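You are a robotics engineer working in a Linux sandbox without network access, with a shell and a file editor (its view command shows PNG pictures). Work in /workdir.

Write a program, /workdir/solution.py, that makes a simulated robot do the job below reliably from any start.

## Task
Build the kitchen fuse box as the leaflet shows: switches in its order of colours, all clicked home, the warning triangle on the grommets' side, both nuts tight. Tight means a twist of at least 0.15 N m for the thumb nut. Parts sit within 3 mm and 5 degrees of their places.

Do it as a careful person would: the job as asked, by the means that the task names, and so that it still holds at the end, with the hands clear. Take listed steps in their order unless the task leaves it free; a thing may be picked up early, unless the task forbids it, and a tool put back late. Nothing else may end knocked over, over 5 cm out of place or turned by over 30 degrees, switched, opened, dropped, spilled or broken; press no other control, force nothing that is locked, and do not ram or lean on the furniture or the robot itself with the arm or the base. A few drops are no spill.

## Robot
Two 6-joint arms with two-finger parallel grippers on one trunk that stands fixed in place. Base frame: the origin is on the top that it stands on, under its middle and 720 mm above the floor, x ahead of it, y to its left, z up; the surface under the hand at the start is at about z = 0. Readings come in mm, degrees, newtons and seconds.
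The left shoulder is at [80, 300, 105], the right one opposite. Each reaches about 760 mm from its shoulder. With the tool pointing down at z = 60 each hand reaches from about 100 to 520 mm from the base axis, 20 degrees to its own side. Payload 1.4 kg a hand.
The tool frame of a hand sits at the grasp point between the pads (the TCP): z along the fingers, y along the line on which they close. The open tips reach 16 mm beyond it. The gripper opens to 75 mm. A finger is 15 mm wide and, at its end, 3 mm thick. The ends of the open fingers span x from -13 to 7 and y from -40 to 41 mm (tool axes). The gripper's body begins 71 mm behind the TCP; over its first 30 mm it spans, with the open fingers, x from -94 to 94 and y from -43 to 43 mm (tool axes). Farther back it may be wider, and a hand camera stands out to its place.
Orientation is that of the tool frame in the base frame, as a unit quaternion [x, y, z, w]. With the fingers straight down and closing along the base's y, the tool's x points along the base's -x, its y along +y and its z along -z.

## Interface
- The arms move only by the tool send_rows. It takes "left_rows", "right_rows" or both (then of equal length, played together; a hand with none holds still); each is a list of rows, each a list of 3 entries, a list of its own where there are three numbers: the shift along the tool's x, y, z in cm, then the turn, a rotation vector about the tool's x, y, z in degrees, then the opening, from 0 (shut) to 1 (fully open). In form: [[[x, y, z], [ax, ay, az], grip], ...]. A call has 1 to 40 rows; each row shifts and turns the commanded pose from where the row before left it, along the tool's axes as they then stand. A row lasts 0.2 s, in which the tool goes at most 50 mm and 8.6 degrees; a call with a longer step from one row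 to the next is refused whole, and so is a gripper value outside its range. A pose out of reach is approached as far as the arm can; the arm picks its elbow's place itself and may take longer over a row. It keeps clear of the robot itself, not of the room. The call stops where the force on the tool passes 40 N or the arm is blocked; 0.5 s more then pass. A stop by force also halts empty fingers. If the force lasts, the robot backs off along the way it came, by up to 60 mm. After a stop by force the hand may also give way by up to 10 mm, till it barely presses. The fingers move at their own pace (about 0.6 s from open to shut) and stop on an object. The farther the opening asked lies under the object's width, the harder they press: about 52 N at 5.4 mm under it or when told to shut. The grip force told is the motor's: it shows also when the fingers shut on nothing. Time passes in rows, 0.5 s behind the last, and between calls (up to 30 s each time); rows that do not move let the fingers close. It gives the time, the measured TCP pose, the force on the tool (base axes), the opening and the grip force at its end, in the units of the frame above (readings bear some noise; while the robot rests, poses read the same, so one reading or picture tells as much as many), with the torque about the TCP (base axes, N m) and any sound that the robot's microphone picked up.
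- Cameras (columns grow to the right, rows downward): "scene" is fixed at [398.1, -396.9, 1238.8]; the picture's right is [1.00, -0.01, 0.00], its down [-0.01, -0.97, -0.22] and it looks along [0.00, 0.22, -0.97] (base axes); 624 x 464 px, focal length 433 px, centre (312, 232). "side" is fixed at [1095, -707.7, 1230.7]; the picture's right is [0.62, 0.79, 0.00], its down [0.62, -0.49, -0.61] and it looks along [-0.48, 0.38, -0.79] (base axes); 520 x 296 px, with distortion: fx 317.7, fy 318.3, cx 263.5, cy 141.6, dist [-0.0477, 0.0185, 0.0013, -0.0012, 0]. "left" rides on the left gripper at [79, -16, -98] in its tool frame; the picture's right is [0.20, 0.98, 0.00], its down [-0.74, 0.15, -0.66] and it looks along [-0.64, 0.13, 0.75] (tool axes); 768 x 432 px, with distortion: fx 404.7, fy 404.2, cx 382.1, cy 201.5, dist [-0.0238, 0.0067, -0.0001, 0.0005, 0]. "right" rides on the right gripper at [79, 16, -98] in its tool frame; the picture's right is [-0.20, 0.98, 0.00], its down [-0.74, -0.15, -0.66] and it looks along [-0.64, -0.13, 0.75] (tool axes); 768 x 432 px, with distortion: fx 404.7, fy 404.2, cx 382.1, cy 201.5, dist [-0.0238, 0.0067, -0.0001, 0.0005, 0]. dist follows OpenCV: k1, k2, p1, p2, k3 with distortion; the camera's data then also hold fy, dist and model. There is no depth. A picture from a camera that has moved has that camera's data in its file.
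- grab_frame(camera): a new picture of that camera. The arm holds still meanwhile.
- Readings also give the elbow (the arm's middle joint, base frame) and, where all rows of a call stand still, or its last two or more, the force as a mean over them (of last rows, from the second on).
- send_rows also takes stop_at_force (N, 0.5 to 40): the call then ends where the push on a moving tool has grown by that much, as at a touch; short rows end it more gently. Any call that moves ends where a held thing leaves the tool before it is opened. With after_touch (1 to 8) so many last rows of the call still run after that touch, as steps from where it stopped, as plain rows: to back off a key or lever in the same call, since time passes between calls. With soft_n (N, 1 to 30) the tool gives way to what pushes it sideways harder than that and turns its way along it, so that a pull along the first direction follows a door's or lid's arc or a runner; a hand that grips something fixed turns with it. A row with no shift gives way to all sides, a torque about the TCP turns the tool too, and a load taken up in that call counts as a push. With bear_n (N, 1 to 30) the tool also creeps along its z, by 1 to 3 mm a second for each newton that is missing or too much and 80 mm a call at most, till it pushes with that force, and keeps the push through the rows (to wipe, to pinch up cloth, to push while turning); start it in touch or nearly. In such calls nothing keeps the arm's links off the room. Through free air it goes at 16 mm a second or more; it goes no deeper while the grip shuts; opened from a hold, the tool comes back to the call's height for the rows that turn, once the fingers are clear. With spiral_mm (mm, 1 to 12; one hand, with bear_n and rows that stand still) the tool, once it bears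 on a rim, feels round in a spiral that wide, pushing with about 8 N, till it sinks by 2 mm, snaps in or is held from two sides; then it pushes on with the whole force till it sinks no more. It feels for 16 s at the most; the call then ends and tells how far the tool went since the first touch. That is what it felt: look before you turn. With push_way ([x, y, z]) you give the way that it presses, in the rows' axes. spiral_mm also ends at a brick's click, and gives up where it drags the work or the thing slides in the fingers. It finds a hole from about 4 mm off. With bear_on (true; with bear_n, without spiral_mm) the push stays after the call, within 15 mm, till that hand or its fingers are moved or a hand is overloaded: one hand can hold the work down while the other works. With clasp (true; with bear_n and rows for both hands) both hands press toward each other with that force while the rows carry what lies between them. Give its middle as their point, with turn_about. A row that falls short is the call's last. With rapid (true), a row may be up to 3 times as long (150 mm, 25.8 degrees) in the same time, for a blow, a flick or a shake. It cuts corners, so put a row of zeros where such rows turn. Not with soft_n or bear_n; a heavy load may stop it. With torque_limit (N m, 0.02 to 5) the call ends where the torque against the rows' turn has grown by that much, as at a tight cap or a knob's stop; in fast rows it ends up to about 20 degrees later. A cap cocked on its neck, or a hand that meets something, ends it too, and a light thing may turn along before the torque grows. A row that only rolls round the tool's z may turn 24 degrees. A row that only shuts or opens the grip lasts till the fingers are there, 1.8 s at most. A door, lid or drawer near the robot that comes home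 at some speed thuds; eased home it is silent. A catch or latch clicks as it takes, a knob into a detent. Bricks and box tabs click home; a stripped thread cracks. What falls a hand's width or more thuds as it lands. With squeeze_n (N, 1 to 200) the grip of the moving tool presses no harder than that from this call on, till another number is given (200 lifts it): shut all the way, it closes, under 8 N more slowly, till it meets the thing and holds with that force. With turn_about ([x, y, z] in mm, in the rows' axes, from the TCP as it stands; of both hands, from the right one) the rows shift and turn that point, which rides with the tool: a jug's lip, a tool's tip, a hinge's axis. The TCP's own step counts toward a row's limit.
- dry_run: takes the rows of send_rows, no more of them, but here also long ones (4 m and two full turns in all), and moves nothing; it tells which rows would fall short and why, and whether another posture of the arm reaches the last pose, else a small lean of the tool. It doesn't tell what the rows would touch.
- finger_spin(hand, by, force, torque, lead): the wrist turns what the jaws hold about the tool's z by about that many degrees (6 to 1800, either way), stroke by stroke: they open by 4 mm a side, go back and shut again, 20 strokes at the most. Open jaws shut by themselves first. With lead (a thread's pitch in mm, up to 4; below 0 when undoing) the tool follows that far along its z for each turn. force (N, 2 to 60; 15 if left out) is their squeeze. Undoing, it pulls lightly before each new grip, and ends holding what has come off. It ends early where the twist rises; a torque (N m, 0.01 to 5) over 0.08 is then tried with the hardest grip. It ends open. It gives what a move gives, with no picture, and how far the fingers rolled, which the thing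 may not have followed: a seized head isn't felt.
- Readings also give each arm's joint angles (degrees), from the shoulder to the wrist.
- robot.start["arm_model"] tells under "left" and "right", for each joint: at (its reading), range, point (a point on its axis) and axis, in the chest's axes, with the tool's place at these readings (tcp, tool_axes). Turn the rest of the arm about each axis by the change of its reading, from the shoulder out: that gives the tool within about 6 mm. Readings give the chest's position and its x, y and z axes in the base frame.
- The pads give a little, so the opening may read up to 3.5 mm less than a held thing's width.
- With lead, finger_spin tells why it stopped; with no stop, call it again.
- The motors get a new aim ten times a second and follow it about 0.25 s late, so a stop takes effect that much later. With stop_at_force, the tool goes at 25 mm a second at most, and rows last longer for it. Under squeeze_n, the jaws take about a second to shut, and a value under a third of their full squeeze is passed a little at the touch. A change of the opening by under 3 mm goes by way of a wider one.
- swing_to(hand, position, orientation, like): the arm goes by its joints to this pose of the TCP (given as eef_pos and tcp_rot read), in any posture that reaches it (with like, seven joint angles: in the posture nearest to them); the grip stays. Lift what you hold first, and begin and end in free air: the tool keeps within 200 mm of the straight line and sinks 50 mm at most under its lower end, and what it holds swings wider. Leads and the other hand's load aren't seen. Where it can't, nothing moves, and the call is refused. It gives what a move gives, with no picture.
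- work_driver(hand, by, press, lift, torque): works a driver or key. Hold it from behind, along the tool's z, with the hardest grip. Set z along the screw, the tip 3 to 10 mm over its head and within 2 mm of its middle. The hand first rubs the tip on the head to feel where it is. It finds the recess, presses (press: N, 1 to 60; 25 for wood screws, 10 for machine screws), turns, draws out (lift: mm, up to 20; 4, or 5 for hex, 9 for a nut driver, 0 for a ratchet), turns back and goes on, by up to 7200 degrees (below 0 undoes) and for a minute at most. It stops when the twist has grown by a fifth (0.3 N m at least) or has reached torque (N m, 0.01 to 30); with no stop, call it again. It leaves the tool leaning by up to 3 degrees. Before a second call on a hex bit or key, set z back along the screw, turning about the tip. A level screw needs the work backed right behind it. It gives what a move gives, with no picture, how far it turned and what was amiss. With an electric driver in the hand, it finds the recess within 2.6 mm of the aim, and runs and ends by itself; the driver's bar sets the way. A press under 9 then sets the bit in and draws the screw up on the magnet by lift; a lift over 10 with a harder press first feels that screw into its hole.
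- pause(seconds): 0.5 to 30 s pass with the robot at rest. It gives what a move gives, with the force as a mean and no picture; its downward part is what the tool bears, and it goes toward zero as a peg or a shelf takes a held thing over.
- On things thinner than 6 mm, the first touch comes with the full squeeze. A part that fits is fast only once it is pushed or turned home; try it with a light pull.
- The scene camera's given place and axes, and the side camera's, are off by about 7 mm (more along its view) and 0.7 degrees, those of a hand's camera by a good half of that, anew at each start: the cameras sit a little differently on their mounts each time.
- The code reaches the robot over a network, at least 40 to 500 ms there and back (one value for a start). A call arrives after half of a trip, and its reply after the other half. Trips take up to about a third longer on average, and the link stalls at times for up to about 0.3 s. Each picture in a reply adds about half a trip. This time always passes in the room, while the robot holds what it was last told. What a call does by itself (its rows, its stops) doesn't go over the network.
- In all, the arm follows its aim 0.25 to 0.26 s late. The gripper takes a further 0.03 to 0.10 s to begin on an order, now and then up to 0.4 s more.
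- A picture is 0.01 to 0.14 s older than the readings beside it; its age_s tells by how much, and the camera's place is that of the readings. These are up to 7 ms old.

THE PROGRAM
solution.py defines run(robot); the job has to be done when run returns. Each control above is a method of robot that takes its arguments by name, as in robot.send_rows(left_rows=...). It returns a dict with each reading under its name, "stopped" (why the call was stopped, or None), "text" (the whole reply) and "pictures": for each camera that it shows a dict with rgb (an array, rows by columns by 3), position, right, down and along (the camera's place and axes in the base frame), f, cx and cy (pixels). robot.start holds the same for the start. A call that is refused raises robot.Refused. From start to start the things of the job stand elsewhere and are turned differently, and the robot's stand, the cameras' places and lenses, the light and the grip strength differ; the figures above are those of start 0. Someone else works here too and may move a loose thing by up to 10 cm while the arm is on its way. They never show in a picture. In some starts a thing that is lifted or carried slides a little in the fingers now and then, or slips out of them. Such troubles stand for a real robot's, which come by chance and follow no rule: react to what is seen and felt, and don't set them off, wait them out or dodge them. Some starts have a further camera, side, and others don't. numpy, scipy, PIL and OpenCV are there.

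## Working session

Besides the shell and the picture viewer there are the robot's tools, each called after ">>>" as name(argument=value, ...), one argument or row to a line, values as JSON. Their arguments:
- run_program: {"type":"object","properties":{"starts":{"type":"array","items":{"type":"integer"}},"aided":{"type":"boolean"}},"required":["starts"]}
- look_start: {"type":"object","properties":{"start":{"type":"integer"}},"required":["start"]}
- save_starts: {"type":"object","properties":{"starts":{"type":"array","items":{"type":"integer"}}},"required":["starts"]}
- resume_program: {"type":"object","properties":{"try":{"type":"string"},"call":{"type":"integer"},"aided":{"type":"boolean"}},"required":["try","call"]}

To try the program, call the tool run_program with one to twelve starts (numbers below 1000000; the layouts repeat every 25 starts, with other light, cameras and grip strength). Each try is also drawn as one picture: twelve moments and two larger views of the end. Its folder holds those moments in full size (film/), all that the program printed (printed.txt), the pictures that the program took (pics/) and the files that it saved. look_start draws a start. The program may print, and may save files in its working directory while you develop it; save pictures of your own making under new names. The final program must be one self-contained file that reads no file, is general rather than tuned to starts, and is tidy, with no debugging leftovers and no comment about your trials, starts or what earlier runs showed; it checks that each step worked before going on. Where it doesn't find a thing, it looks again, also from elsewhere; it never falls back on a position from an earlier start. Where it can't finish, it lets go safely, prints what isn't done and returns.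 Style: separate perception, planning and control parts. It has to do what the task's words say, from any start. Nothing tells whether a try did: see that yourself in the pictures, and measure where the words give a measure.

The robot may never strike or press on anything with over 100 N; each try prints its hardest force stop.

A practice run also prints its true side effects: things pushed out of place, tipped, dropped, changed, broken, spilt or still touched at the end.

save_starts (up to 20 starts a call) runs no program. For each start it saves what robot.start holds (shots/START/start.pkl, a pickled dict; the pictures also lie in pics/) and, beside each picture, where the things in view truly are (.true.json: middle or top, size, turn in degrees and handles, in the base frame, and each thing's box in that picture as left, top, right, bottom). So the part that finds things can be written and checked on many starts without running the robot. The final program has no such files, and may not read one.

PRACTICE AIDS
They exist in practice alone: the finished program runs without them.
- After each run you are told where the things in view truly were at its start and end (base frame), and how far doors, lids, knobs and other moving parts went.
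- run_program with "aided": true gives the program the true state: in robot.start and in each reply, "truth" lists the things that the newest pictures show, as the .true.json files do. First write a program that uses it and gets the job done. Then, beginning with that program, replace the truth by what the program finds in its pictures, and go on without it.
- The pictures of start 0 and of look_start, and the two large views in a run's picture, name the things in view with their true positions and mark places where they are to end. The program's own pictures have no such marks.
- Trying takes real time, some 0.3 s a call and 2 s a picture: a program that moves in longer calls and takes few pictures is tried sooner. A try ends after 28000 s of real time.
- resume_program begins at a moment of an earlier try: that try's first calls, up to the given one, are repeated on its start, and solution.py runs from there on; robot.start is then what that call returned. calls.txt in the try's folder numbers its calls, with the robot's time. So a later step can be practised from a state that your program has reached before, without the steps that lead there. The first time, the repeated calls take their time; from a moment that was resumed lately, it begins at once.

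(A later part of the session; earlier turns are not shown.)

```bash
cd /workdir; cat src/30_views.py; cat src/40_world.py
```

```text
# ======================================================================================================
# Perception: pictures and the evidence in them
# ======================================================================================================


def tone(rgb):
    """Log brightness and two opponent colour values."""
    rgb = np.asarray(rgb, np.float32)
    level = rgb.mean(-1) + 8
    red, green, blue = rgb[..., 0], rgb[..., 1], rgb[..., 2]
    return np.stack([np.log(level), (red - green) / level, ((red + green) / 2 - blue) / level], -1)


def leeway(tones):
    """How much more than usual the brightness of tones may vary: a strong colour is told by its hue."""
    return np.maximum(np.linalg.norm(tones[..., 1:], axis=-1) - 0.45, 0)


def colour_misfit(seen, expected):
    """Squared, normalised distance between tones, with room for shade."""
    strength = np.linalg.norm(expected[..., 1:], axis=-1)
    along = expected[..., 1:] / (strength[..., None] + 1e-6)
    change = seen[..., 1:] - expected[..., 1:]
    radial = (change * along).sum(-1)
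    across = (change ** 2).sum(-1) - radial ** 2
    light = seen[..., 0] - expected[..., 0]
    return ((radial / (0.08 + 0.22 * strength)) ** 2 + across / (0.07 + 0.08 * strength) ** 2
            + (light / (np.where(light < 0, 0.5, 0.35) + leeway(expected))) ** 2)


class View:
    """One picture with its lens, its camera's pose and its colours balanced."""

    def __init__(self, picture, gains=None):
        self.pose = frame([picture[k] for k in ('right', 'down', 'along')], picture['position'])
        self.focal = np.array([picture['f'], picture.get('fy', picture['f'])], float)
        self.centre = np.array([picture['cx'], picture['cy']], float)
        self.dist = np.array(picture.get('dist', [0] * 5), float)
        raw = np.asarray(picture['rgb'], np.float32)
        self.size = np.array(raw.shape[1::-1])
        self.gains = wood_gains(raw, gains)
        self.camera = None
        self.rgb = raw * self.gains.astype(np.float32)

    def pixels(self, points):
        """Pixel places of points given in the camera's frame."""
        depth = np.maximum(points[..., 2], 1.0)
        x, y = points[..., 0] / depth, points[..., 1] / depth
        k1, k2, p1, p2 = self.dist[:4]
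        r2 = np.minimum(x * x + y * y, 3.0)
        radial = 1 + r2 * (k1 + k2 * r2)
        bent = [x * radial + 2 * p1 * x * y + p2 * (r2 + 2 * x * x), y * radial + p1 * (r2 + 2 * y * y) + 2 * p2 * x * y]
        return np.stack(bent, -1) * self.focal + self.centre

    def project(self, points):
        return self.pixels(apply(inverse(self.pose), points))

    def rays(self, pixels):
        matrix = np.array([[self.focal[0], 0, self.centre[0]], [0, self.focal[1], self.centre[1]], [0, 0, 1]])
        flat = cv2.undistortPoints(np.array(pixels, float).reshape(-1, 1, 2), matrix, self.dist).reshape(-1, 2)
        return unit(np.c_[flat, np.ones(len(flat))]) @ self.pose[:3, :3].T

    def on_level(self, pixels, height):
        """Where the rays through the pixels meet a level plane."""
        rays = self.rays(pixels)
        return self.pose[:3, 3] + rays * (height - self.pose[2, 3]) / np.minimum(rays[:, 2:], -0.02)

    def inside(self, pixels, margin=2):
        return ((pixels >= margin) & (pixels <= self.size - 1 - margin)).all(-1)

    def sample(self, pixels):
        """Colours at an array of rows by columns of pixel places."""
        return cv2.remap(self.rgb, pixels.astype(np.float32), None, cv2.INTER_LINEAR, borderMode=cv2.BORDER_REPLICATE)

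    def bareness(self):
        """For each pixel, the distance to the nearest one that does not show the bare table."""
        tones = tone(cv2.blur(self.rgb, (2, 2)))
        rivals = np.max([likeness(tones, colour) for colour in (WHITE, GREY, SLATE, BRASS, YELLOW, ORANGE)], 0)
        return cv2.distanceTransform((likeness(tones, WOOD) > np.maximum(rivals, 0.2)).astype(np.uint8), cv2.DIST_L2, 3)


def wood_gains(rgb, before):
    """Factors for the colour channels that give the table its usual colour; those from before where little of it shows."""
    colours = cv2.blur(rgb, (5, 5))[::4, ::4].reshape(-1, 3)
    tones = tone(colours)
    wooden = (tones[:, 1] > 0.1) & (tones[:, 1] < 0.45) & (tones[:, 2] > 0.17) & (tones[:, 2] < 0.65) & (tones[:, 0] > 3.8)
    if wooden.sum() < (50 if before is None else 700):
        return np.ones(3) if before is None else before
    return np.array(WOOD) / np.median(colours[wooden], 0)


def cast(things, origin, rays):
    """Distance, colour, face normal and index of the thing that each ray meets; the table is index -1."""
    depth = np.where(rays[:, 2] < -1e-3, -(origin[2] + 8) / np.minimum(rays[:, 2], -1e-3), 1e5)
    colour = np.tile(np.array(WOOD, float), (len(rays), 1))
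    normal = np.tile([0.0, 0.0, 1.0], (len(rays), 1))
    owner = np.full(len(rays), -1)
    for index, thing in enumerate(things):
        offset = thing.middle - origin
        which = np.flatnonzero(offset @ offset - np.maximum(rays @ offset, 0) ** 2 < thing.shape.radius ** 2)
        if not len(which):
            continue
        reach, face = thing.shape.cast(apply(inverse(thing.pose), origin), rays[which] @ thing.pose[:3, :3])
        hit = reach < depth[which]
        which, face = which[hit], face[hit]
        depth[which], colour[which], owner[which] = reach[hit], thing.shape.colours[face], index
        normal[which] = thing.shape.normals[face] @ thing.pose[:3, :3].T
    return depth, colour, normal, owner


def upper_points(thing):
    """Some points on the upper half of a thing."""
    points = apply(thing.pose, thing.shape.skin)
    points = points[points[:, 2] >= np.median(points[:, 2])]
    return points[::len(points) // 40 + 1]


def in_sight(lens, camera, screens, points):
    """Which of the points a camera at a pose would see."""
    local = apply(inverse(camera), points)
    seen = (local[:, 2] > 40) & lens.inside(lens.pixels(local), 12)
    if seen.any():
        offsets = points[seen] - camera[:3, 3]
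        seen[seen] = cast(screens, camera[:3, 3], unit(offsets))[0] > np.linalg.norm(offsets, axis=1) - 2
    return seen


def shaded(colour, normal):
    return colour * ([0.78, 0.75, 0.72] + np.abs(normal[:, 2:]) * [0.22, 0.25, 0.28])


class Outline:
    """The visible edge points of a thing, and how well the picture fits each at offsets across the edge."""

    def __init__(self, view, thing, others, reach, limit=450):
        origin = view.pose[:3, 3]
        points, directions, first, second, smooth = thing.shape.edges
        toward = apply(inverse(thing.pose), origin) - points
        facing = np.array([(first * toward).sum(1) > 0, (second * toward).sum(1) > 0])
        keep = np.where(smooth, facing[0] != facing[1], facing.any(0))
        placed = apply(thing.pose, points)
        directions = directions @ thing.pose[:3, :3].T
        rays = unit(placed - origin)
        sideways = np.cross(rays, directions)
        keep &= view.inside(view.project(placed), 4) & (rays @ view.pose[:3, 2] > 0.3)
        keep &= np.linalg.norm(sideways, axis=1) > 0.25
        index = np.flatnonzero(keep)
        if len(index) > 2 * limit:
            index = index[np.linspace(0, len(index) - 1, 2 * limit).astype(int)]
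        rays, sideways = rays[index], unit(sideways[index]) / view.focal[0]
        distance = np.linalg.norm(placed[index] - origin, axis=1)
        fan = np.concatenate([unit(rays + k * sideways) for k in (0, -1.3, 1.3, -3.5, 3.5)])
        depth, colour, normal, owner = (a.reshape(5, len(index), *a.shape[1:]) for a in cast([thing] + others, origin, fan))
        jump = np.abs(depth[1] - depth[2]) > 5 * distance / view.focal[0] + 4
        contrast = np.abs(colour[1] - colour[2]).max(1) > 15
        crease = (normal[1] * normal[2]).sum(1) < 0.8
        covered = ((owner > 0) & (depth < distance - 8)).any(0)
        keep = (depth[0] > distance - 0.4) & ~covered & (jump | contrast | crease) & (owner[1:3] == 0).any(0)
        self.index = index[keep]
        self.points = points[self.index]
        self.weight = np.where(contrast, 1.0, 0.4)[keep]
        self.sides = [tone(shaded(colour[k][keep], normal[k][keep])) for k in (1, 2)]
        self.pixels = view.project(placed[self.index])
        tangent = unit(view.project(placed[self.index] + 0.1 * directions[self.index]) - self.pixels)
        self.normals = np.c_[-tangent[:, 1], tangent[:, 0]]
        beside = view.project(origin + 100 * (rays + sideways)[keep]) - self.pixels
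        self.normals *= np.sign((self.normals * beside).sum(1))[:, None]
        self.reach = int(reach)
        if len(self.index):
            self._measure(view, tangent)

    def __len__(self):
        return len(self.index)

    def _measure(self, view, tangent):
        offsets = np.arange(-self.reach - 3, self.reach + 4)
        line = self.pixels[:, None] + offsets[None, :, None] * self.normals[:, None]
        profile = sum(view.sample(line + k * tangent[:, None]) for k in (-1.5, 0, 1.5)) / 3
        slope = np.linalg.norm(profile[:, 3:-1] - profile[:, 1:-3], axis=2)
        left, here, right = slope[:, :-2], slope[:, 1:-1], slope[:, 2:]
        before, after = tone(profile[:, 1:-5]), tone(profile[:, 5:-1])
        strength = here / (profile[:, 3:-3].mean(2) + 60)
        fit = strength ** 2 / (strength ** 2 + 0.1 ** 2)
        for seen, expected in zip((before, after), self.sides):
            fit *= 0.25 + 0.75 * np.exp(-colour_misfit(seen, expected[:, None]) / 6)
        step = (after - before) - (self.sides[1] - self.sides[0])[:, None]
        room = [0.3, 0.1, 0.15] + 0.45 * np.abs(self.sides[1] - self.sides[0]) + np.outer(np.maximum(*map(leeway, self.sides)), [1, 0, 0])
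        fit *= 0.1 + 0.9 * np.exp(-((step / room[:, None]) ** 2).sum(2) / 2)
        peak = (here >= left) & (here > right) & view.inside(line[:, 3:-3])
        self.fit = np.where(peak, fit, 0)
        self.offsets = offsets[3:-3] + np.clip(0.5 * (right - left) / np.maximum(2 * here - left - right, 1e-6), -0.5, 0.5)

    def misses(self, view, pose):
        """How far the edge points lie along their normals from where they were, given a pose in the camera's frame."""
        return ((view.pixels(apply(pose, self.points)) - self.pixels) * self.normals).sum(1)

    def slopes(self, view, pose):
        """Change of those offsets with a twist of the thing in its own frame."""
        seen = apply(pose, self.points)
        pull = self.normals * view.focal / seen[:, 2:]
        pull = np.c_[pull, -(pull * seen[:, :2]).sum(1) / seen[:, 2]] @ pose[:3, :3]
        return np.c_[pull, np.cross(self.points, pull)]

    def match(self, misses, spread):
        """For each point the way to the edge that fits best, and the trust in it."""
        way = self.offsets - misses[:, None]
        chance = self.fit * np.exp(-0.5 * (way / spread) ** 2)
        best = chance.argmax(1)
        rows = np.arange(len(best))
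        top = chance[rows, best]
        return way[rows, best], self.weight * top / (chance.sum(1) + 0.15)

    def support(self, misses, spread=1.2):
        """Share of the outline that the picture bears out."""
        chance = (self.fit * np.exp(-0.5 * ((self.offsets - misses[:, None]) / spread) ** 2)).max(1)
        return float(self.weight @ np.minimum(chance / 0.4, 1) / self.weight.sum())


def likeness(tones, colour):
    """How much tones look like a colour, from 0 to 1."""
    return np.exp(-colour_misfit(tones, tone(np.array(colour) * [0.9, 0.88, 0.87])) / 4)


def painted(shape, labels, eye, places, size):
    """A picture of a shape's solids, each with its label, where its corners show at the places; -1 elsewhere.

    The eye's place in the shape's frame tells which solids lie in front.
    """
    canvas = np.full(size[::-1], -1, np.int16)
    corners = np.split(np.rint(places * 8).astype(np.int32), np.cumsum([len(solid.corners) for solid in shape.solids])[:-1])
    apart = np.maximum(np.maximum(shape.bounds[:, 0] - eye, eye - shape.bounds[:, 1]), 0)
    for index in np.argsort(-(apart @ [1e-3, 1e-3, 1])):
        cv2.fillConvexPoly(canvas, cv2.convexHull(corners[index]), int(labels[index]), shift=3)
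    return canvas


def template_search(view, shape, rests, centre, radius, screens, count=4):
    """Poses on the table near a centre at which the shape's colours fit the picture best, as (score, pose).

    The rests are the poses about the origin to try; the screens are things that may hide the shape.
    The radius may differ between x and y.
    """
    origin = view.pose[:3, 3]
    poses = shift(*centre) @ np.array(rests)
    corners = apply(poses, shape.corners)
    level = float(corners[..., 2].min() + corners[..., 2].max()) / 2
    pitch = max(shape.radius / 22, np.linalg.norm(np.r_[centre, level] - origin) / view.focal[0])
    shadows = origin[:2] + (corners - origin)[..., :2] * (level - origin[2]) / np.minimum(corners[..., 2:] - origin[2], -20) - centre
    shadows = np.clip(shadows, *both(3 * shape.radius)) / pitch
    lows, highs = np.floor(shadows.min(1)).astype(int) - 4, np.ceil(shadows.max(1)).astype(int) + 5
    span = (np.ones(2) * radius / pitch).astype(int) + 1
    first, last = lows.min(0) - span, highs.max(0) + span
    ground = np.stack(np.meshgrid(*(middle + pitch * np.arange(*ends) for middle, *ends in zip(centre, first, last)), [level]), -1)[:, :, 0]
    pixels = view.project(ground)
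    tones = tone(view.sample(pixels))
    depth, _, _, owner = cast(screens, origin, unit(ground[::2, ::2] - origin).reshape(-1, 3))
    hidden = ((owner >= 0) & (depth < np.linalg.norm(ground[::2, ::2] - origin, axis=2).ravel())).reshape(ground[::2, ::2].shape[:2])
    hidden = hidden.repeat(2, 0).repeat(2, 1)[:ground.shape[0], :ground.shape[1]]
    shown = view.inside(pixels) & ~hidden & ((ground - origin) @ view.pose[:3, 2] > 20)
    colours, labels = np.unique([solid.colour for solid in shape.solids], axis=0, return_inverse=True)
    wood = likeness(tones, WOOD)
    maps = [np.where(shown, like / (like + wood + 0.03), 0.3).astype(np.float32) for like in (likeness(tones, colour) for colour in colours)]
    results = []
    for pose, shadow, low, high in zip(poses, shadows, lows, highs):
        label = painted(shape, labels, apply(inverse(pose), origin), shadow - low, high - low)
        areas = np.bincount(label[label >= 0], minlength=len(colours))
        body = (label >= 0).astype(np.uint8)
        ring = (cv2.dilate(body, np.ones((7, 7))) - body).astype(np.float32)
        shares = np.sqrt(areas) / np.sqrt(areas).sum()
        window = tuple(slice(start, end) for start, end in zip(low - span - first, high + span - first))[::-1]
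        score = 0
        for index in np.flatnonzero(areas):
            mask = ((label == index) * shares[index] / areas[index]).astype(np.float32)
            if index == areas.argmax():
                mask -= 0.4 * ring / ring.sum()
            score = score + cv2.matchTemplate(maps[index][window], mask, cv2.TM_CCORR)
        row, column = np.unravel_index(score.argmax(), score.shape)
        results.append((float(score.max()), shift(*((column, row) - span) * pitch) @ pose))
    best = []
    for score, pose in sorted(results, key=lambda result: -result[0]):
        if len(best) < count and all(gap(pose, other)[0] > shape.radius / 4 or gap(pose, other)[1] > 16 for _, other in best):
            best.append((score, pose))
    return best

# ======================================================================================================
# Perception: what is where
# ======================================================================================================


def on_table(pose, across, yaw, up=0.2, tilt=0.2):
    """Covariance for a thing that rests on the table at about a pose."""
    return covariance(spreads(across, up, tilt, yaw), inverse(pose) @ shift(*pose[:3, 3]))


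class Piece(Link):
    """A thing whose pose is estimated.

    A part of the kit has a kind and a score for how well it has fitted; it is proven once it has been confirmed
    along another ray than the first.
    """

    def __init__(self, belief, shape, pose, spread, kind=None):
        super().__init__(belief, pose, spread)
        self.shape, self.kind, self.score, self.first_ray, self.proven = shape, kind, 0.0, None, False

    @property
    def middle(self):
        return apply(self.pose, self.shape.middle)

    @property
    def sure(self):
        return self.parent is not None or self.proven and self.score > 1


class World:
    """The estimates of the hands, the box, the parts and what else stands on the table.

    Fences stand for ground that has not been surveyed: they are kept clear of, but hide nothing.
    """

    NOISE = np.diag(spreads(0.1, 0.1, 0.05, 0.05) ** 2)
    SLIP = np.r_[1, 0.15, 1, np.radians([0.5, 2.5, 0.5])]

    def __init__(self, robot, kinds):
        self.robot, self.kinds, self.belief = robot, kinds, Belief()
        self.hands = [Hand(self.belief, robot.start, side) for side in ('left', 'right')]
        self.cameras, self.gains = {hand.side: hand.camera for hand in self.hands}, {}
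        self.box, self.parts, self.scenery, self.fences, self.lost_at = None, [], [], [], np.array([300.0, 0, 0])
        plate = Shape([block(both(36), both(100), (0, 20), BLACK), cylinder((0, 0), 26, (20, 120), BLACK)])
        self.fixtures = [rod(np.zeros(3), np.array([0.0, 0, top]), radius) for top, radius in ((900, 21), (85, 40), (40, 53))]
        self.fixtures += [Thing(plate, shift(*hand.model.base)) for hand in self.hands]

    def things(self, *left_out):
        pieces = [piece for piece in [self.box] + self.parts if piece is not None and piece not in left_out]
        return [Thing(piece.shape, piece.pose) for piece in pieces] + self.scenery + self.fixtures

    def screens(self, *left_out):
        """All that may hide a thing from a hand's camera."""
        return [Thing(hand.shape, hand.pose) for hand in self.hands] + self.things(*left_out)

    def space(self, *left_out):
        return Space(self.things(*left_out) + self.fences)

    def view(self, name):
        """A new view from a camera; one that stands fixed is at first taken to be about where its picture says."""
        view = View(self.robot.grab_frame(camera=name)['pictures'][name], self.gains.get(name))
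        if name not in self.cameras:
            self.cameras[name] = Link(self.belief, view.pose, spreads(7, 10, 0.7, 0.7))
        view.camera = self.cameras[name]
        view.arms = [part for hand in self.hands for part in hand.body]
        view.pose, self.gains[name] = view.camera.pose, view.gains
        return view

    def look(self, hand):
        """A new view from a hand's camera; the fingers in it tell how the camera sits."""
        view = self.view(hand.side)
        terms = carried([(hand.camera, np.eye(6))], inverse(hand.camera.local), -1)
        prior = self.belief.spread(terms) + 4 * self.NOISE
        held = [Thing(part.shape, part.pose) for part in self.parts if part.parent is hand]
        fit = align(view, Thing(hand.shape, hand.pose), held, prior)
        if fit.good:
            self.belief.update(terms, prior, fit)
        view.pose = hand.camera.pose
        return view

    def refine(self, view, piece, guess=None):
        """Fits a piece to a view, beginning at a guessed pose if there is one, and takes the fit in if it is good."""
        terms = piece.terms() + carried(view.camera.terms(), inverse(view.pose) @ piece.pose, -1)
        prior = self.belief.spread(terms) + self.NOISE
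        twist = np.zeros(6) if guess is None else to_twist(inverse(piece.pose) @ guess)
        fit = align(view, Thing(piece.shape, piece.pose), self.screens(piece), prior, twist)
        if fit.good:
            self.belief.update(terms, prior, fit)
            view.pose = view.camera.pose
        return fit

    def add(self, kind, pose, doubt, score, ray):
        part = Piece(self.belief, kind.shape, pose, on_table(pose, doubt, doubt), kind)
        part.score, part.first_ray = score, ray
        self.parts.append(part)
        return part

    def forget(self, part):
        self.lost_at = part.middle
        self.parts.remove(part)
        self.belief.remove(part)

    def loose(self, kind=None):
        """The parts that are neither held nor in their seats, of one kind or of all."""
        return [part for part in self.parts if part.parent is None and kind in (None, part.kind)]

    def missing(self, kinds):
        return [kind for kind in kinds if sum(part.kind is kind for part in self.parts) < kind.count]

    def unsure(self, kinds):
        return [kind for kind in kinds if sum(part.kind is kind and part.sure for part in self.parts) < kind.count]

    def attach(self, part, hand, grasp):
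        """The fingers have shut on a part, which centres it and turns it square between them."""
        miss = to_twist(inverse(part.pose @ grasp.pose) @ hand.pose) * [1, 0, 1, 0, 1, 0]
        part.parent, part.local = hand, inverse(grasp.pose @ from_twist(miss))
        self.belief.reset(part, covariance(self.SLIP + [0, 0.2, 0, 0.005, 0, 0.005], inverse(part.local) @ shift(*PAD)))

    def allow_slip(self, part, factor=1.0):
        self.belief.loosen(part, covariance(self.SLIP * factor, inverse(part.local) @ shift(*PAD)))

    def put_down(self, part):
        """A held part now rests on the table, in the way that is nearest to its pose."""
        part.local, part.parent = part.kind.laid(part.pose), None
        self.belief.reset(part, on_table(part.local, 3, 4))

    def take_out(self, part):
        """A part in the box is no longer counted as sitting in its seat."""
        part.local, part.parent = part.pose, None
        self.belief.reset(part, spreads(2, 2, 3, 3))

    def put_in(self, part):
        """A held part now sits in the box."""
        part.parent, part.local = self.box, inverse(self.box.pose) @ part.pose
        self.belief.reset(part, spreads(1.2, 1.2, 1, 1))
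```

```bash
cd /workdir; cat src/35_fitting.py
```

```text
# ======================================================================================================
# Perception: fitting shapes to pictures
# ======================================================================================================


class Fit:
    """A thing's pose as a picture shows it: the twist from the expected pose, and how sure that is."""

    def __init__(self, twist, information, support, cover, size):
        self.twist, self.information, self.support, self.cover, self.size = twist, information, support, cover, size

    @property
    def score(self):
        return self.support + self.cover

    @property
    def good(self):
        return self.size >= 20 and self.support > 0.27 and self.cover > 0.5 and self.score > 0.93

    def __repr__(self):
        return f'edges {self.support:.2f} of {self.size}, colours {self.cover:.2f}'


NO_FIT = Fit(np.zeros(6), np.zeros((6, 6)), 0.0, 0.0, 0)


def pixel_grid(view, thing, count):
    """About so many pixel places, in rows and columns, over where a thing shows."""
    pixels = view.project(apply(thing.pose, thing.shape.corners))
    low = np.clip(pixels.min(0), 2, view.size - 5)
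    high = np.clip(pixels.max(0), low + 1, view.size - 3)
    step = max(1.0, np.sqrt(np.prod(high - low) / count))
    return np.stack(np.meshgrid(np.arange(low[0], high[0], step), np.arange(low[1], high[1], step)), -1)


def colour_cover(view, thing, others):
    """Share of the thing's visible faces that show its colours, small faces counting for more."""
    grid = pixel_grid(view, thing, 1500)
    _, colour, normal, owner = cast([thing] + others, view.pose[:3, 3], view.rays(grid))
    own = owner == 0
    if own.sum() < 10:
        return 0.0
    seen = tone(view.sample(grid)).reshape(-1, 3)[own]
    misfit = colour_misfit(seen, tone(shaded(colour[own], normal[own])))
    agrees = np.exp(-(misfit / 10) ** 2) * np.where(colour_misfit(seen, tone(WOOD)) + 1 < misfit, 0.2, 1)
    labels = np.unique(colour[own], axis=0, return_inverse=True)[1]
    weights = np.bincount(labels)[labels] ** -0.5
    return float(weights @ agrees / weights.sum())


def preference(view, thing, rival, others):
    """How much better a thing suits the picture than a rival does, from -1 to 1, where their colours differ."""
    grid = pixel_grid(view, thing, 6000)
    seen, rays = tone(view.sample(grid)).reshape(-1, 3), view.rays(grid)
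    first, second = (cast([candidate] + others, view.pose[:3, 3], rays) for candidate in (thing, rival))
    differ = np.abs(first[1] - second[1]).max(1) > 40
    misfits = [np.minimum(colour_misfit(seen[differ], tone(shaded(colour[differ], normal[differ]))), 4) for _, colour, normal, _ in (first, second)]
    return float((misfits[1] - misfits[0]).sum() / 4 / (differ.sum() + 20))


def descend(view, outline, relative, twist, stiffness, spreads):
    """Gauss-Newton steps toward the edges in the picture, held back by a prior on the twist."""
    worth = 40 / (40 + len(outline)) / 0.5 ** 2
    for spread in spreads:
        pose = relative @ from_twist(twist)
        way, trust = outline.match(outline.misses(view, pose), spread)
        slopes = outline.slopes(view, pose)
        weighted = slopes * (trust * worth / spread ** 2)[:, None]
        information = weighted.T @ slopes
        twist = twist + np.linalg.solve(information + stiffness, weighted.T @ way - stiffness @ twist)
    return twist, information


def align(view, thing, others, prior, guess=np.zeros(6), within=14.0):
    """Fits a thing to a picture. The prior is the covariance of its twist; within bounds the search round the guess, in pixels."""
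    relative = inverse(view.pose) @ thing.pose
    stiffness = np.linalg.inv(prior)
    guessed = Thing(thing.shape, thing.pose @ from_twist(guess))
    outline = Outline(view, guessed, others, 4, 120)
    if len(outline) < 10:
        return NO_FIT
    slopes = outline.slopes(view, relative)
    search = np.linalg.inv(stiffness + slopes.T @ slopes / len(outline) / within ** 2)
    blur = float(np.sqrt(np.mean(((slopes @ search) * slopes).sum(1))))
    twist = guess
    if blur > 0.8:
        outline = Outline(view, guessed, others, min(3 * blur + 4, 36), 150)
        slopes = outline.slopes(view, relative)
        coarse = float(np.clip(blur / 3, 1.2, 3))
        kernel = np.exp(-0.5 * ((outline.offsets[:, None] - np.arange(-outline.reach, outline.reach + 1)[:, None]) / coarse) ** 2)
        table = np.minimum((outline.fit[:, None] * kernel).max(2), 0.5) * outline.weight[:, None]
        table[:, [0, -1]] = 0
        draws = np.random.default_rng(0).normal(size=(3000, 6)) * np.linspace(0, 1.5, 3000)[:, None]
        twists = draws @ np.linalg.cholesky(search).T
        misses = twists @ slopes.T
        cells = np.clip(np.rint(misses).astype(int) + outline.reach, 0, 2 * outline.reach)
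        scores = table[np.arange(len(outline)), cells].sum(1) / outline.weight.sum() - 0.001 * (draws ** 2).sum(1)
        results = []
        for _ in range(5):
            best = scores.argmax()
            scores[np.sqrt(((misses - misses[best]) ** 2).mean(1)) < coarse] = -1
            twist = descend(view, outline, relative, guess + twists[best], stiffness, coarse * np.array([1.3, 1, 1, 0.7]))[0]
            twist = descend(view, outline, relative, twist, stiffness, (1.2, 1))[0]
            support = outline.support(outline.misses(view, relative @ from_twist(twist)))
            results.append((support - 0.004 * twist @ stiffness @ twist, twist))
        twist = max(results, key=lambda result: result[0])[1]
    outline = Outline(view, Thing(thing.shape, thing.pose @ from_twist(twist)), others, 5)
    if len(outline) < 10:
        return NO_FIT
    twist, information = descend(view, outline, relative, twist, stiffness, (1.6, 1.2, 1, 1))
    support = outline.support(outline.misses(view, relative @ from_twist(twist)))
    cover = colour_cover(view, Thing(thing.shape, thing.pose @ from_twist(twist)), others)
    return Fit(twist, information, support, cover, len(outline))


def spreads(across, up, tilt, yaw):
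    """Standard deviations of a twist, from mm and degrees."""
    return np.r_[across, across, up, np.radians([tilt, tilt, yaw])]


def covariance(spread, axes=np.eye(4)):
    """Covariance of a twist in a thing's frame, from standard deviations about a pose that is given in that frame."""
    return adjoint(axes) @ np.diag(np.square(spread)) @ adjoint(axes).T


class Belief:
    """Joint uncertainty of all estimates: a Kalman filter over blocks of six numbers.

    Each block has an owner with a method correct(change) that holds the estimate itself.
    """

    def __init__(self):
        self.covariance = np.zeros((0, 0))
        self.slots = {}

    def reset(self, owner, spread):
        """Makes the owner's error independent of all others."""
        if owner not in self.slots:
            self.slots[owner] = slice(len(self.covariance), len(self.covariance) + 6)
            self.covariance = np.pad(self.covariance, (0, 6))
        self.fade(owner, np.zeros(6))
        self.loosen(owner, spread)

    def remove(self, owner):
        self.covariance = np.delete(np.delete(self.covariance, self.slots[owner], 0), self.slots.pop(owner), 1)
        self.slots = {other: slice(6 * index, 6 * index + 6) for index, other in enumerate(self.slots)}

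    def fade(self, owner, factors):
        slot = self.slots[owner]
        self.covariance[slot] *= factors[:, None]
        self.covariance[:, slot] *= factors

    def loosen(self, owner, spread):
        """Adds a covariance matrix, or independent standard deviations."""
        slot = self.slots[owner]
        self.covariance[slot, slot] += spread if np.ndim(spread) == 2 else np.diag(np.square(spread))

    def matrix(self, terms):
        result = np.zeros((6, len(self.covariance)))
        for owner, factor in terms:
            result[:, self.slots[owner]] += factor
        return result

    def spread(self, terms):
        """Covariance of a sum of (owner, matrix) terms."""
        matrix = self.matrix(terms)
        return matrix @ self.covariance @ matrix.T

    def rewrite(self, owner, terms):
        """Makes the owner's error the given sum of errors, as when a part changes hands."""
        change = np.eye(len(self.covariance))
        change[self.slots[owner]] = self.matrix(terms)
        self.covariance = change @ self.covariance @ change.T

    def update(self, terms, prior, fit):
        """Takes in a fit of the twist that the terms describe."""
        link = self.covariance @ self.matrix(terms).T
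        change = link @ np.linalg.solve(prior, fit.twist)
        self.covariance -= link @ fit.information @ np.linalg.solve(np.eye(6) + prior @ fit.information, link.T)
        self.covariance = (self.covariance + self.covariance.T) / 2
        for owner, slot in self.slots.items():
            owner.correct(change[slot])


class Numbers:
    """Six estimated numbers."""

    def __init__(self, belief, spread, value=0.0):
        self.value = np.zeros(6) + value
        belief.reset(self, np.array(spread, float))

    def correct(self, change):
        self.value += change


class Link:
    """An estimated pose, relative to the room, to a hand or to another link."""

    def __init__(self, belief, local, spread, parent=None):
        self.local, self.parent = local, parent
        belief.reset(self, spread)

    def correct(self, change):
        self.local = self.local @ from_twist(change)

    @property
    def pose(self):
        return self.local if self.parent is None else self.parent.pose @ self.local

    def terms(self):
        """The error of the pose, as a twist in its own frame, in terms of the estimates' errors."""
        inherited = [] if self.parent is None else carried(self.parent.terms(), self.local)
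        return inherited + [(self, np.eye(6))]


def carried(terms, relative, sign=1):
    """The same twist, in a frame that lies at a relative pose."""
    return [(owner, sign * adjoint(inverse(relative)) @ factor) for owner, factor in terms]


class Hand:
    """Where a tool truly is, given its arm's joint readings and what the pictures have taught."""

    SLACK = np.array([0.08, 0.08, 0.1, 0.15, 0.15, 0.15])

    def __init__(self, belief, start, side):
        self.belief, self.side = belief, side
        self.model = Kinematics(start, side)
        self.joints = self.model.home.copy()
        self.opening = start[side + '_grip_width']
        self.offset = Numbers(belief, [1.5, 1.5, 2, 2.5, 2.5, 3])
        self.sag = Numbers(belief, [0.001, 0.03, 0.04, 0.08, 0.15, 0.001], [0, 0.045, 0.04, 0.26, 0.25, 0])
        self.play = Numbers(belief, [0.001, 0.1, 0.001, 0.08, 0.08, 0.001], [0, 0.1, 0, 0.17, 0.17, 0])
        self.slack = Numbers(belief, self.SLACK)
        # The readings are about right at the start, whatever the joints' offsets: the arm's frame is shifted to suit.
        self.base = Link(belief, np.eye(4), covariance(np.r_[4, 4, 5, np.radians([0.25, 1.0, 0.01])], shift(*self.model.base)))
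        cancelling = np.vstack([-self.model.tool[:3, :3] @ self.model.jacobian(self.joints)[:3], np.zeros((3, 6))])
        belief.rewrite(self.base, [(self.base, np.eye(6)), (self.offset, cancelling)])
        self.link_shapes = [rod(*self.model.points[index:index + 2], 55).shape for index in (1, 2)]
        self.lens = View(start['pictures'][side])
        self.camera = Link(belief, inverse(self.model.tool) @ self.lens.pose, spreads(2.5, 3, 0.4, 0.4), self)

    def error(self, joints):
        """True angles less readings; for an array of postures, with the sag of the present one."""
        weight = self.model.weight(joints if np.ndim(joints) == 1 else self.joints)
        return self.offset.value + self.slack.value + self.sag.value * weight + self.play.value * np.tanh(weight / 0.1)

    def pose_at(self, joints):
        return self.base.pose @ self.model.forward(joints + self.error(joints))

    @property
    def pose(self):
        return self.pose_at(self.joints)

    @property
    def shape(self):
        return hand_shape(round(self.opening, 1))

    def links(self, joints):
        """Rough shapes of the upper arm and the forearm in a posture."""
        points = apply(self.base.pose, self.model.chain(joints + self.error(joints))[1])
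        return [Thing(shape, along(*points[index:index + 2])) for index, shape in enumerate(self.link_shapes, 1)]

    @property
    def body(self):
        """Rough shapes of the whole arm."""
        joint, camera, palm = self.model.chain(self.joints + self.error(self.joints))[1][3], self.camera.pose[:3, 3], apply(self.pose, [-44, 0, -110])
        wrist = [rod(apply(self.base.pose, joint), palm, 60), rod(palm, camera + 0.2 * (camera - palm), 28)]
        return self.links(self.joints) + wrist + [Thing(self.shape, self.pose)]

    def terms(self):
        jacobian, weight = self.model.jacobian(self.joints + self.error(self.joints)), self.model.weight(self.joints)
        own = [(self.offset, jacobian), (self.slack, jacobian), (self.sag, jacobian * weight), (self.play, jacobian * np.tanh(weight / 0.1))]
        return own + carried(self.base.terms(), inverse(self.base.pose) @ self.pose)

    def readings_for(self, pose):
        """The joint readings at which the tool truly has a pose, or each of an array of poses."""
        joints = self.model.solve(inverse(self.base.pose) @ pose)
        return joints - self.error(joints - self.offset.value)

    def moved_to(self, joints):
        """Takes in new readings; the farther a joint has turned, the less its slack is known."""
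        kept = np.exp(-np.abs(joints - self.joints) / 12)
        self.slack.value *= kept
        self.belief.fade(self.slack, kept)
        self.belief.loosen(self.slack, self.SLACK * np.sqrt(1 - kept ** 2))
        self.joints = joints
```

```bash
cd /workdir; cat src/42_search.py
```

```text
# ======================================================================================================
# Perception: finding things
# ======================================================================================================

WORK_AREA = np.array([380, 680])
UNSURVEYED = Thing(Shape([block((-200, 900), both(1300), (0, 85), GREY),
                          prism('y', [(400, 85), (900, 85), (900, 190), (600, 190)], *both(1300), GREY)]), np.eye(4))


def rightness(view, shape, pose, screens):
    """How much better a shape suits a view at a pose than turned round."""
    return preference(view, Thing(shape, pose), Thing(shape, pose @ HALF_TURN), screens)


def best_fit(view, shape, candidates, screens, across):
    """The best good fit, and its pose, from candidate poses on the table; (NO_FIT, None) where there is none."""
    def fitted(pose):
        fit = align(view, Thing(shape, pose), screens, on_table(pose, across, 5, across / 2, across / 4))
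        return (fit, pose @ from_twist(fit.twist)) if fit.good else (NO_FIT, None)

    fit, pose = max(map(fitted, candidates), key=lambda result: result[0].score, default=(NO_FIT, None))
    return fitted(pose @ HALF_TURN) if fit.good and rightness(view, shape, pose, screens) < 0 else (fit, pose)


def find_box(view, screens, expected=None):
    """Where the fuse box's base is in a view, anywhere before the robot or about at an expected pose; None if it isn't."""
    if expected is None:
        centre, radius, yaws = np.array([330.0, 0]), (230, 420), range(0, 360, 10)
    else:
        centre, radius, yaws = expected[:2, 3], 90, yaw_of(expected) + np.arange(-15, 16, 5)
    shape = base_shape()
    found = template_search(view, shape, [turn('z', yaw) for yaw in yaws], centre, radius, screens)
    return best_fit(view, shape, [pose for _, pose in found], screens, 8 if expected is None else 16)[1]


def find_stands(view, box, screens):
    """The leaflet stands in a view; they face the robot."""
    stands, shape, headings = [], stand_shape(), [turn('z', yaw) for yaw in range(-110, -69, 5)]
    for _ in range(2):
        found = [(score, Thing(shape, pose)) for y in (-600, 0, 600) for score, pose in
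                 template_search(view, shape, headings, box[:2, 3] + [90, y], (130, 300), screens + stands, 1)]
        score, stand = max(found, key=lambda result: result[0])
        if score < 0.5:
            break
        stand.pose = stand.pose @ from_twist(align(view, stand, screens + stands, on_table(stand.pose, 12, 3)).twist)
        stands.append(stand)
    return stands


def shown_share(view, thing, screens):
    return in_sight(view, view.pose, screens, upper_points(thing)).mean()


def see_through(view, thing):
    """Share of a thing's place in a view that shows the bare table, though the thing should hide it."""
    offset = thing.middle - view.pose[:3, 3]
    if offset @ view.pose[:3, 2] < 0.5 * np.linalg.norm(offset):
        return 0.0
    grid = pixel_grid(view, thing, 900)
    _, colour, _, owner = cast([thing], view.pose[:3, 3], view.rays(grid))
    opaque = (owner == 0) & (colour[:, None] != [WOOD, PALE_WOOD, BROWN, GLASS, BRASS, NICKEL]).any(2).all(1)
    columns, rows = grid.reshape(-1, 2)[opaque].astype(int).T
    return float((view.bareness[rows, columns] > 1.2 + 3 * view.focal[0] / np.linalg.norm(offset)).sum() / (opaque.sum() + 40))


def spill(view, thing, colour):
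    """Share of a narrow band round a thing in a view that shows a colour, as it would if the thing were part of a larger one."""
    scale = view.focal[0] / np.linalg.norm(thing.middle - view.pose[:3, 3])
    body = painted(thing.shape, np.ones(len(thing.shape.solids)), np.zeros(3), view.project(apply(thing.pose, thing.shape.corners)), view.size)
    apart = cv2.distanceTransform((body < 0).astype(np.uint8), cv2.DIST_L2, 3) - 1
    tones = tone(view.rgb[(apart > 2 * scale) & (apart < 7 * scale)])
    return float((likeness(tones, colour) > np.maximum(likeness(tones, BROWN), 0.3)).sum() / (len(tones) + 1))


def remoteness(box, points):
    """About 0 for points within the working ground round the box, and 1 at its border."""
    return (((points - box.middle)[..., :2] / [400, 600]) ** 12).sum(-1)


class Sighting(Thing):
    """A kind of part that fits a view at a pose, where its key colour shows at a pixel."""

    def __init__(self, kind, seed, score, pose):
        super().__init__(kind.shape, pose)
        self.kind, self.seed, self.score = kind, seed, score

    def clashes(self, thing):
        def enters(a, b):
            points = apply(inverse(b.pose) @ a.pose, a.shape.skin)
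            return ((points > b.shape.corners.min(0) + 3.5) & (points < b.shape.corners.max(0) - 3.5)).all(1).any()

        if self.kind.holder and thing.shape is self.kind.holder.shape:
            return False
        return enters(self, thing) or enters(thing, self) or np.linalg.norm(self.middle - thing.middle) < 9


class Review:
    """Checks the loose parts in a view, forgets those that are gone and looks for those that are missing.

    A part that fits badly or is not proven yet has to compete with all that looks alike. A new part must not stand
    where one of the witnesses, which are earlier views, shows the bare table.
    """

    STEP = 3
    RANGE = 520
    LIKELY = 0.88

    def __init__(self, world, view, witnesses=()):
        self.world, self.view, self.witnesses, self.origin = world, view, [view, *witnesses], view.pose[:3, 3]
        self.confirmed, self.doubted = [], {}
        for part in sorted(world.loose(), key=self._distance):
            self._check(part)
        self.wanted = world.unsure(world.kinds) + [part.kind for part in self.doubted]
        if self.wanted:
            self._search()
        for part, score in self.doubted.items():
            part.proven |= score > 0
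            part.score -= 0.2 * (score == 0 and shown_share(view, part, world.screens(part)) > 0.6)
            if part.score < self.LIKELY - 0.05:
                world.forget(part)
        self.confirmed = [part for part in self.confirmed if part in world.parts]

    def _distance(self, thing):
        return np.linalg.norm(thing.middle - self.origin)

    def _merit(self, kind, pose, fit):
        """1 for a fit at its kind's par; less for a part that would have been knocked over or lies far off."""
        doubts = 0.15 * (pose[2, 2] < 0.7 and not kind.holder) + 0.3 * min(remoteness(self.world.box, pose[:3, 3]), 1.5)
        return 1 + fit.score - kind.par - doubts if fit.good else 0.0

    def _check(self, part):
        world, view = self.world, self.view
        share = shown_share(view, part, world.screens(part))
        if share < 0.2 or self._distance(part) > self.RANGE:
            return
        fit = world.refine(view, part)
        if not fit.good and share > 0.5:
            world.belief.loosen(part, on_table(part.pose, 4, 5))
            fit = world.refine(view, part)
        if rightness(view, part.shape, part.pose, world.screens(part)) < -0.15 if fit.good else see_through(view, part) > 0.2:
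            return world.forget(part)
        if fit.good:
            self.confirmed.append(part)
        score = self._merit(part.kind, part.pose, fit)
        anew = not part.proven and unit(part.middle - self.origin) @ part.first_ray < 0.975
        if share > 0.6:
            part.score = max(part.score, score)
            part.proven |= anew and score > 1.25
            if not fit.good or anew and not part.proven:
                self.doubted[part] = score

    def _search(self):
        view, size = self.view, self.view.size // self.STEP
        self.pixels = (np.stack(np.meshgrid(np.arange(size[0]), np.arange(size[1])), -1) + 0.5) * self.STEP - 0.5
        self.rays = view.rays(self.pixels)
        tones = tone(cv2.resize(view.rgb, tuple(size), interpolation=cv2.INTER_AREA))
        self.likes = {colour: likeness(tones, colour) for colour in PALETTE}
        self.best = np.max(list(self.likes.values()), 0)
        ground = view.on_level(self.pixels, 20).reshape(size[1], size[0], 3)
        distance = np.linalg.norm(ground - self.origin, axis=2)
        self.areas = (self.STEP * distance / view.focal[0]) ** 2
        self.open = (distance < self.RANGE + 60) & (np.abs(ground[..., :2] - self.world.box.pose[:2, 3]) < WORK_AREA + 50).all(2)
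        self._explain(self.world.things(*self.doubted) + view.arms)
        for family in ('bright', 'dark', 'pale'):
            if any(kind.family == family for kind in self.wanted):
                for sighting in self._sightings([kind for kind in self.world.kinds if kind.family == family]):
                    self._adopt(sighting)
            self._explain([part for part, score in self.doubted.items() if part.kind.family == family and score])

    def _explain(self, things):
        covered = cast(things, self.origin, self.rays)[3].reshape(self.open.shape) >= 0
        self.open &= cv2.dilate(covered.astype(np.uint8), np.ones((3, 3))) == 0

    def _seeds(self, kind):
        """The middles of the unexplained patches that have the kind's key colour and a likely size, largest first.

        A holder has no such patch; it is screwed down square to the box, and its pattern is scanned for.
        """
        if not kind.grasps:
            headings = [turn('z', yaw_of(self.world.box.pose) + angle) for angle in (0, 90)]
            centre = self.view.on_level(self.view.size * [0.5, 0.4], 0)[0, :2]
            found = template_search(self.view, kind.shape, headings, centre, 220, self.world.screens(), 1)
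            return [self.view.project(apply(pose, kind.key_point)) for score, pose in found if score > 0.27]
        like = self.likes[kind.key]
        count, labels = cv2.connectedComponents((self.open & (like > 0.45) & (like > 0.7 * self.best)).astype(np.uint8))
        areas = np.bincount(labels.ravel(), self.areas.ravel())
        likely = [label for label in range(1, count) if 0.12 < areas[label] / kind.key_area < 5]
        return [self.pixels[labels == label].mean(0) for label in sorted(likely, key=lambda label: -areas[label])[:4]]

    def _sighting(self, kind, seed):
        rivals = [part for part, score in self.doubted.items() if not score or cast([part], self.origin, self.view.rays(seed))[3][0] == 0]
        screens, sightings = self.world.screens(*rivals), []
        for rest, shape in zip(kind.rests, kind.guises):
            anchor, upright = apply(rest, kind.key_point), rest is kind.rests[0]
            poses = [turn('z', yaw) @ shift(*-anchor[:2]) @ rest for yaw in range(0, 360 // len(kind.twins) if upright else 360, 12)]
            found = template_search(self.view, shape, poses, self.view.on_level(seed, anchor[2])[0, :2], 24, screens, 2)
            poses = [pose for score, pose in found if score > 0.27 and self._possible(Thing(kind.shape, pose), screens, 0.25)]
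            fit, pose = best_fit(self.view, shape, poses[:1 + (upright or bool(kind.holder))], screens, 4)
            score = self._merit(kind, pose, fit) if fit.good else 0
            if score > self.LIKELY and self._possible(Thing(kind.shape, kind.laid(pose)), screens, 0.12):
                sightings.append(Sighting(kind, seed, score - 0.8 * max(spill(self.view, Thing(shape, pose), kind.key) - 0.1, 0), pose))
        return max((sighting for sighting in sightings if sighting.score > self.LIKELY), key=lambda sighting: sighting.score, default=None)

    def _possible(self, thing, screens, tolerance):
        return ((np.abs(thing.middle - self.world.box.middle)[:2] < WORK_AREA).all() and shown_share(self.view, thing, screens) > 0.45
                and all(see_through(witness, thing) < tolerance for witness in self.witnesses))

    def _sightings(self, rivals):
        """Sightings of the wanted kinds among some rivals, and of the other rivals at the same places; the best first."""
        found = []
        for kind in sorted(rivals, key=lambda kind: kind not in self.wanted):
            for seed in self._seeds(kind):
                near = [other for other in found if np.linalg.norm(other.seed - seed) * self._distance(other) < 22 * self.view.focal[0]]
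                if (near or kind in self.wanted) and not any(other.kind is kind and other.score > 1.1 for other in near):
                    found += filter(None, [self._sighting(kind, seed)])
        return sorted(found, key=lambda sighting: -sighting.score)

    def _adopt(self, sighting):
        """Adds a part for a sighting, in the place of less likely ones if need be."""
        world, kind = self.world, sighting.kind
        losers = [part for part in self.doubted if sighting.clashes(part)]
        if any(self.doubted[part] > sighting.score - 0.06 for part in losers) or any(map(sighting.clashes, world.things(*self.doubted))):
            return
        if not world.missing([kind]) and not any(part.kind is kind for part in losers):
            losers += sorted(world.loose(kind), key=lambda part: part.score)[:1]
            if not losers or losers[-1].kind is not kind or losers[-1].score > sighting.score - 0.06:
                return
        for part in losers:
            world.forget(part)
            self.doubted.pop(part, None)
        ray = unit(sighting.middle - self.origin)
        if kind.holder and sighting.pose[2, 2] > 0.9 and world.missing([kind.holder]):
            world.add(kind.holder, kind.holder.laid(sighting.pose), 5, sighting.score, ray)
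        part = world.add(kind, kind.laid(sighting.pose), 10, sighting.score, ray)
        if not world.refine(self.view, part, sighting.pose).good:
            return world.forget(part)
        self._explain([part])


class Ground:
    """What a series of views has shown of the table, cell by cell."""

    PITCH = 10

    def __init__(self, world):
        self.world = world
        xs, ys = (middle + np.arange(-half, half + 1, self.PITCH) for middle, half in zip(world.box.middle, WORK_AREA))
        self.cells = np.stack(np.meshgrid(xs, ys, [0]), -1)[:, :, 0]
        self.bare, self.pale = np.zeros((2,) + self.cells.shape[:2], bool)
        self.looks, self.views = 2.0 * self._under([fence for fence in world.fences if fence is not UNSURVEYED]), {}

    def _under(self, things):
        covered = np.zeros(self.bare.shape, np.uint8)
        for thing in things:
            corners = (apply(thing.pose, thing.shape.corners) - self.cells[0, 0])[:, :2] / self.PITCH
            cv2.fillConvexPoly(covered, cv2.convexHull(np.rint(corners).astype(np.int32)), 1)
        return cv2.dilate(covered, np.ones((3, 3))) > 0

    def _hidden(self, things, origin, which):
        hidden = np.zeros(which.shape, bool)
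        hidden[which] = cast(things, origin, unit(self.cells[which] - origin))[3] >= 0
        return hidden

    def take_in(self, view):
        origin, pixels = view.pose[:3, 3], view.project(self.cells)
        distance = np.linalg.norm(self.cells - origin, axis=2)
        shown = view.inside(pixels) & ((self.cells - origin) @ view.pose[:3, 2] > 0.3 * distance) & (origin[2] > 0.3 * distance)
        shown &= ~self._hidden(view.arms, origin, shown)
        self.bare |= shown & (cv2.remap(view.bareness, pixels.astype(np.float32), None, cv2.INTER_NEAREST) > 4 * view.focal[0] / distance)
        self.pale |= shown & (likeness(tone(view.sample(pixels)), WHITE) > 0.6)
        self.looks += shown & (distance < Review.RANGE - 60)
        self.views[view] = shown

    def _foreign(self):
        """The cells at which something showed that is neither the table nor a known thing, and those under known things."""
        things = self.world.things()
        foreign, taken = np.zeros(self.bare.shape, bool), self._under(things)
        for view, shown in self.views.items():
            asked = shown & ~self.bare & ~taken & ~foreign
            foreign |= asked & ~self._hidden(things, view.pose[:3, 3], asked)
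        return foreign, taken

    def next_target(self, near):
        """Points where a look is most likely to find something, with a liking for those close to a point."""
        foreign, taken = self._foreign()
        doubt = np.where(self.bare, 0.004, np.where(foreign, 1, 0.15)) * ~taken * 0.25 ** self.looks
        doubt = np.maximum(doubt, self._under([part for part in self.world.loose() if not part.sure]) * 0.5 ** self.looks)
        doubt /= 1 + 10 * remoteness(self.world.box, self.cells)
        chances = np.sqrt(cv2.GaussianBlur(doubt, (0, 0), 5)) / (1 + np.linalg.norm(self.cells - near, axis=2) / 400)
        around = np.linalg.norm(self.cells - self.cells.reshape(-1, 3)[chances.argmax()], axis=2)
        self.looks += 0.7 * (around < 80)
        weights = (doubt * np.exp(-(around / 110) ** 2)).ravel() + 1e-30
        return self.cells.reshape(-1, 3)[np.random.default_rng(0).choice(len(weights), 30, p=weights / weights.sum())] + [0, 0, 15]

    def fences(self):
        """Blocks over foreign things, high ones over pale things, and beyond the ground that was surveyed."""
        foreign = cv2.morphologyEx(self._foreign()[0].astype(np.uint8), cv2.MORPH_OPEN, np.ones((3, 3))) > 0
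        tall = cv2.morphologyEx((foreign & self.pale).astype(np.uint8), cv2.MORPH_OPEN, np.ones((5, 5))) > 0
        blocks = [block((-200, 900), (side * WORK_AREA[1], side * 1300) + self.world.box.pose[1, [3, 3]], (0, 130), GREY) for side in (-1, 1)]
        for mask, height in ((foreign, 28), (tall, 150)):
            for column in range(0, mask.shape[1], 3):
                ends = np.flatnonzero(np.diff(np.r_[0, mask[:, column:column + 3].any(1), 0])).reshape(-1, 2)
                xs = self.cells[0, column, 0] + np.array([-0.5, 2.5]) * self.PITCH
                blocks += [block(xs, self.cells[0, 0, 1] + (run - 0.5) * self.PITCH, (0, height), GREY) for run in ends]
        return [Thing(Shape([solid]), np.eye(4)) for solid in blocks]
```

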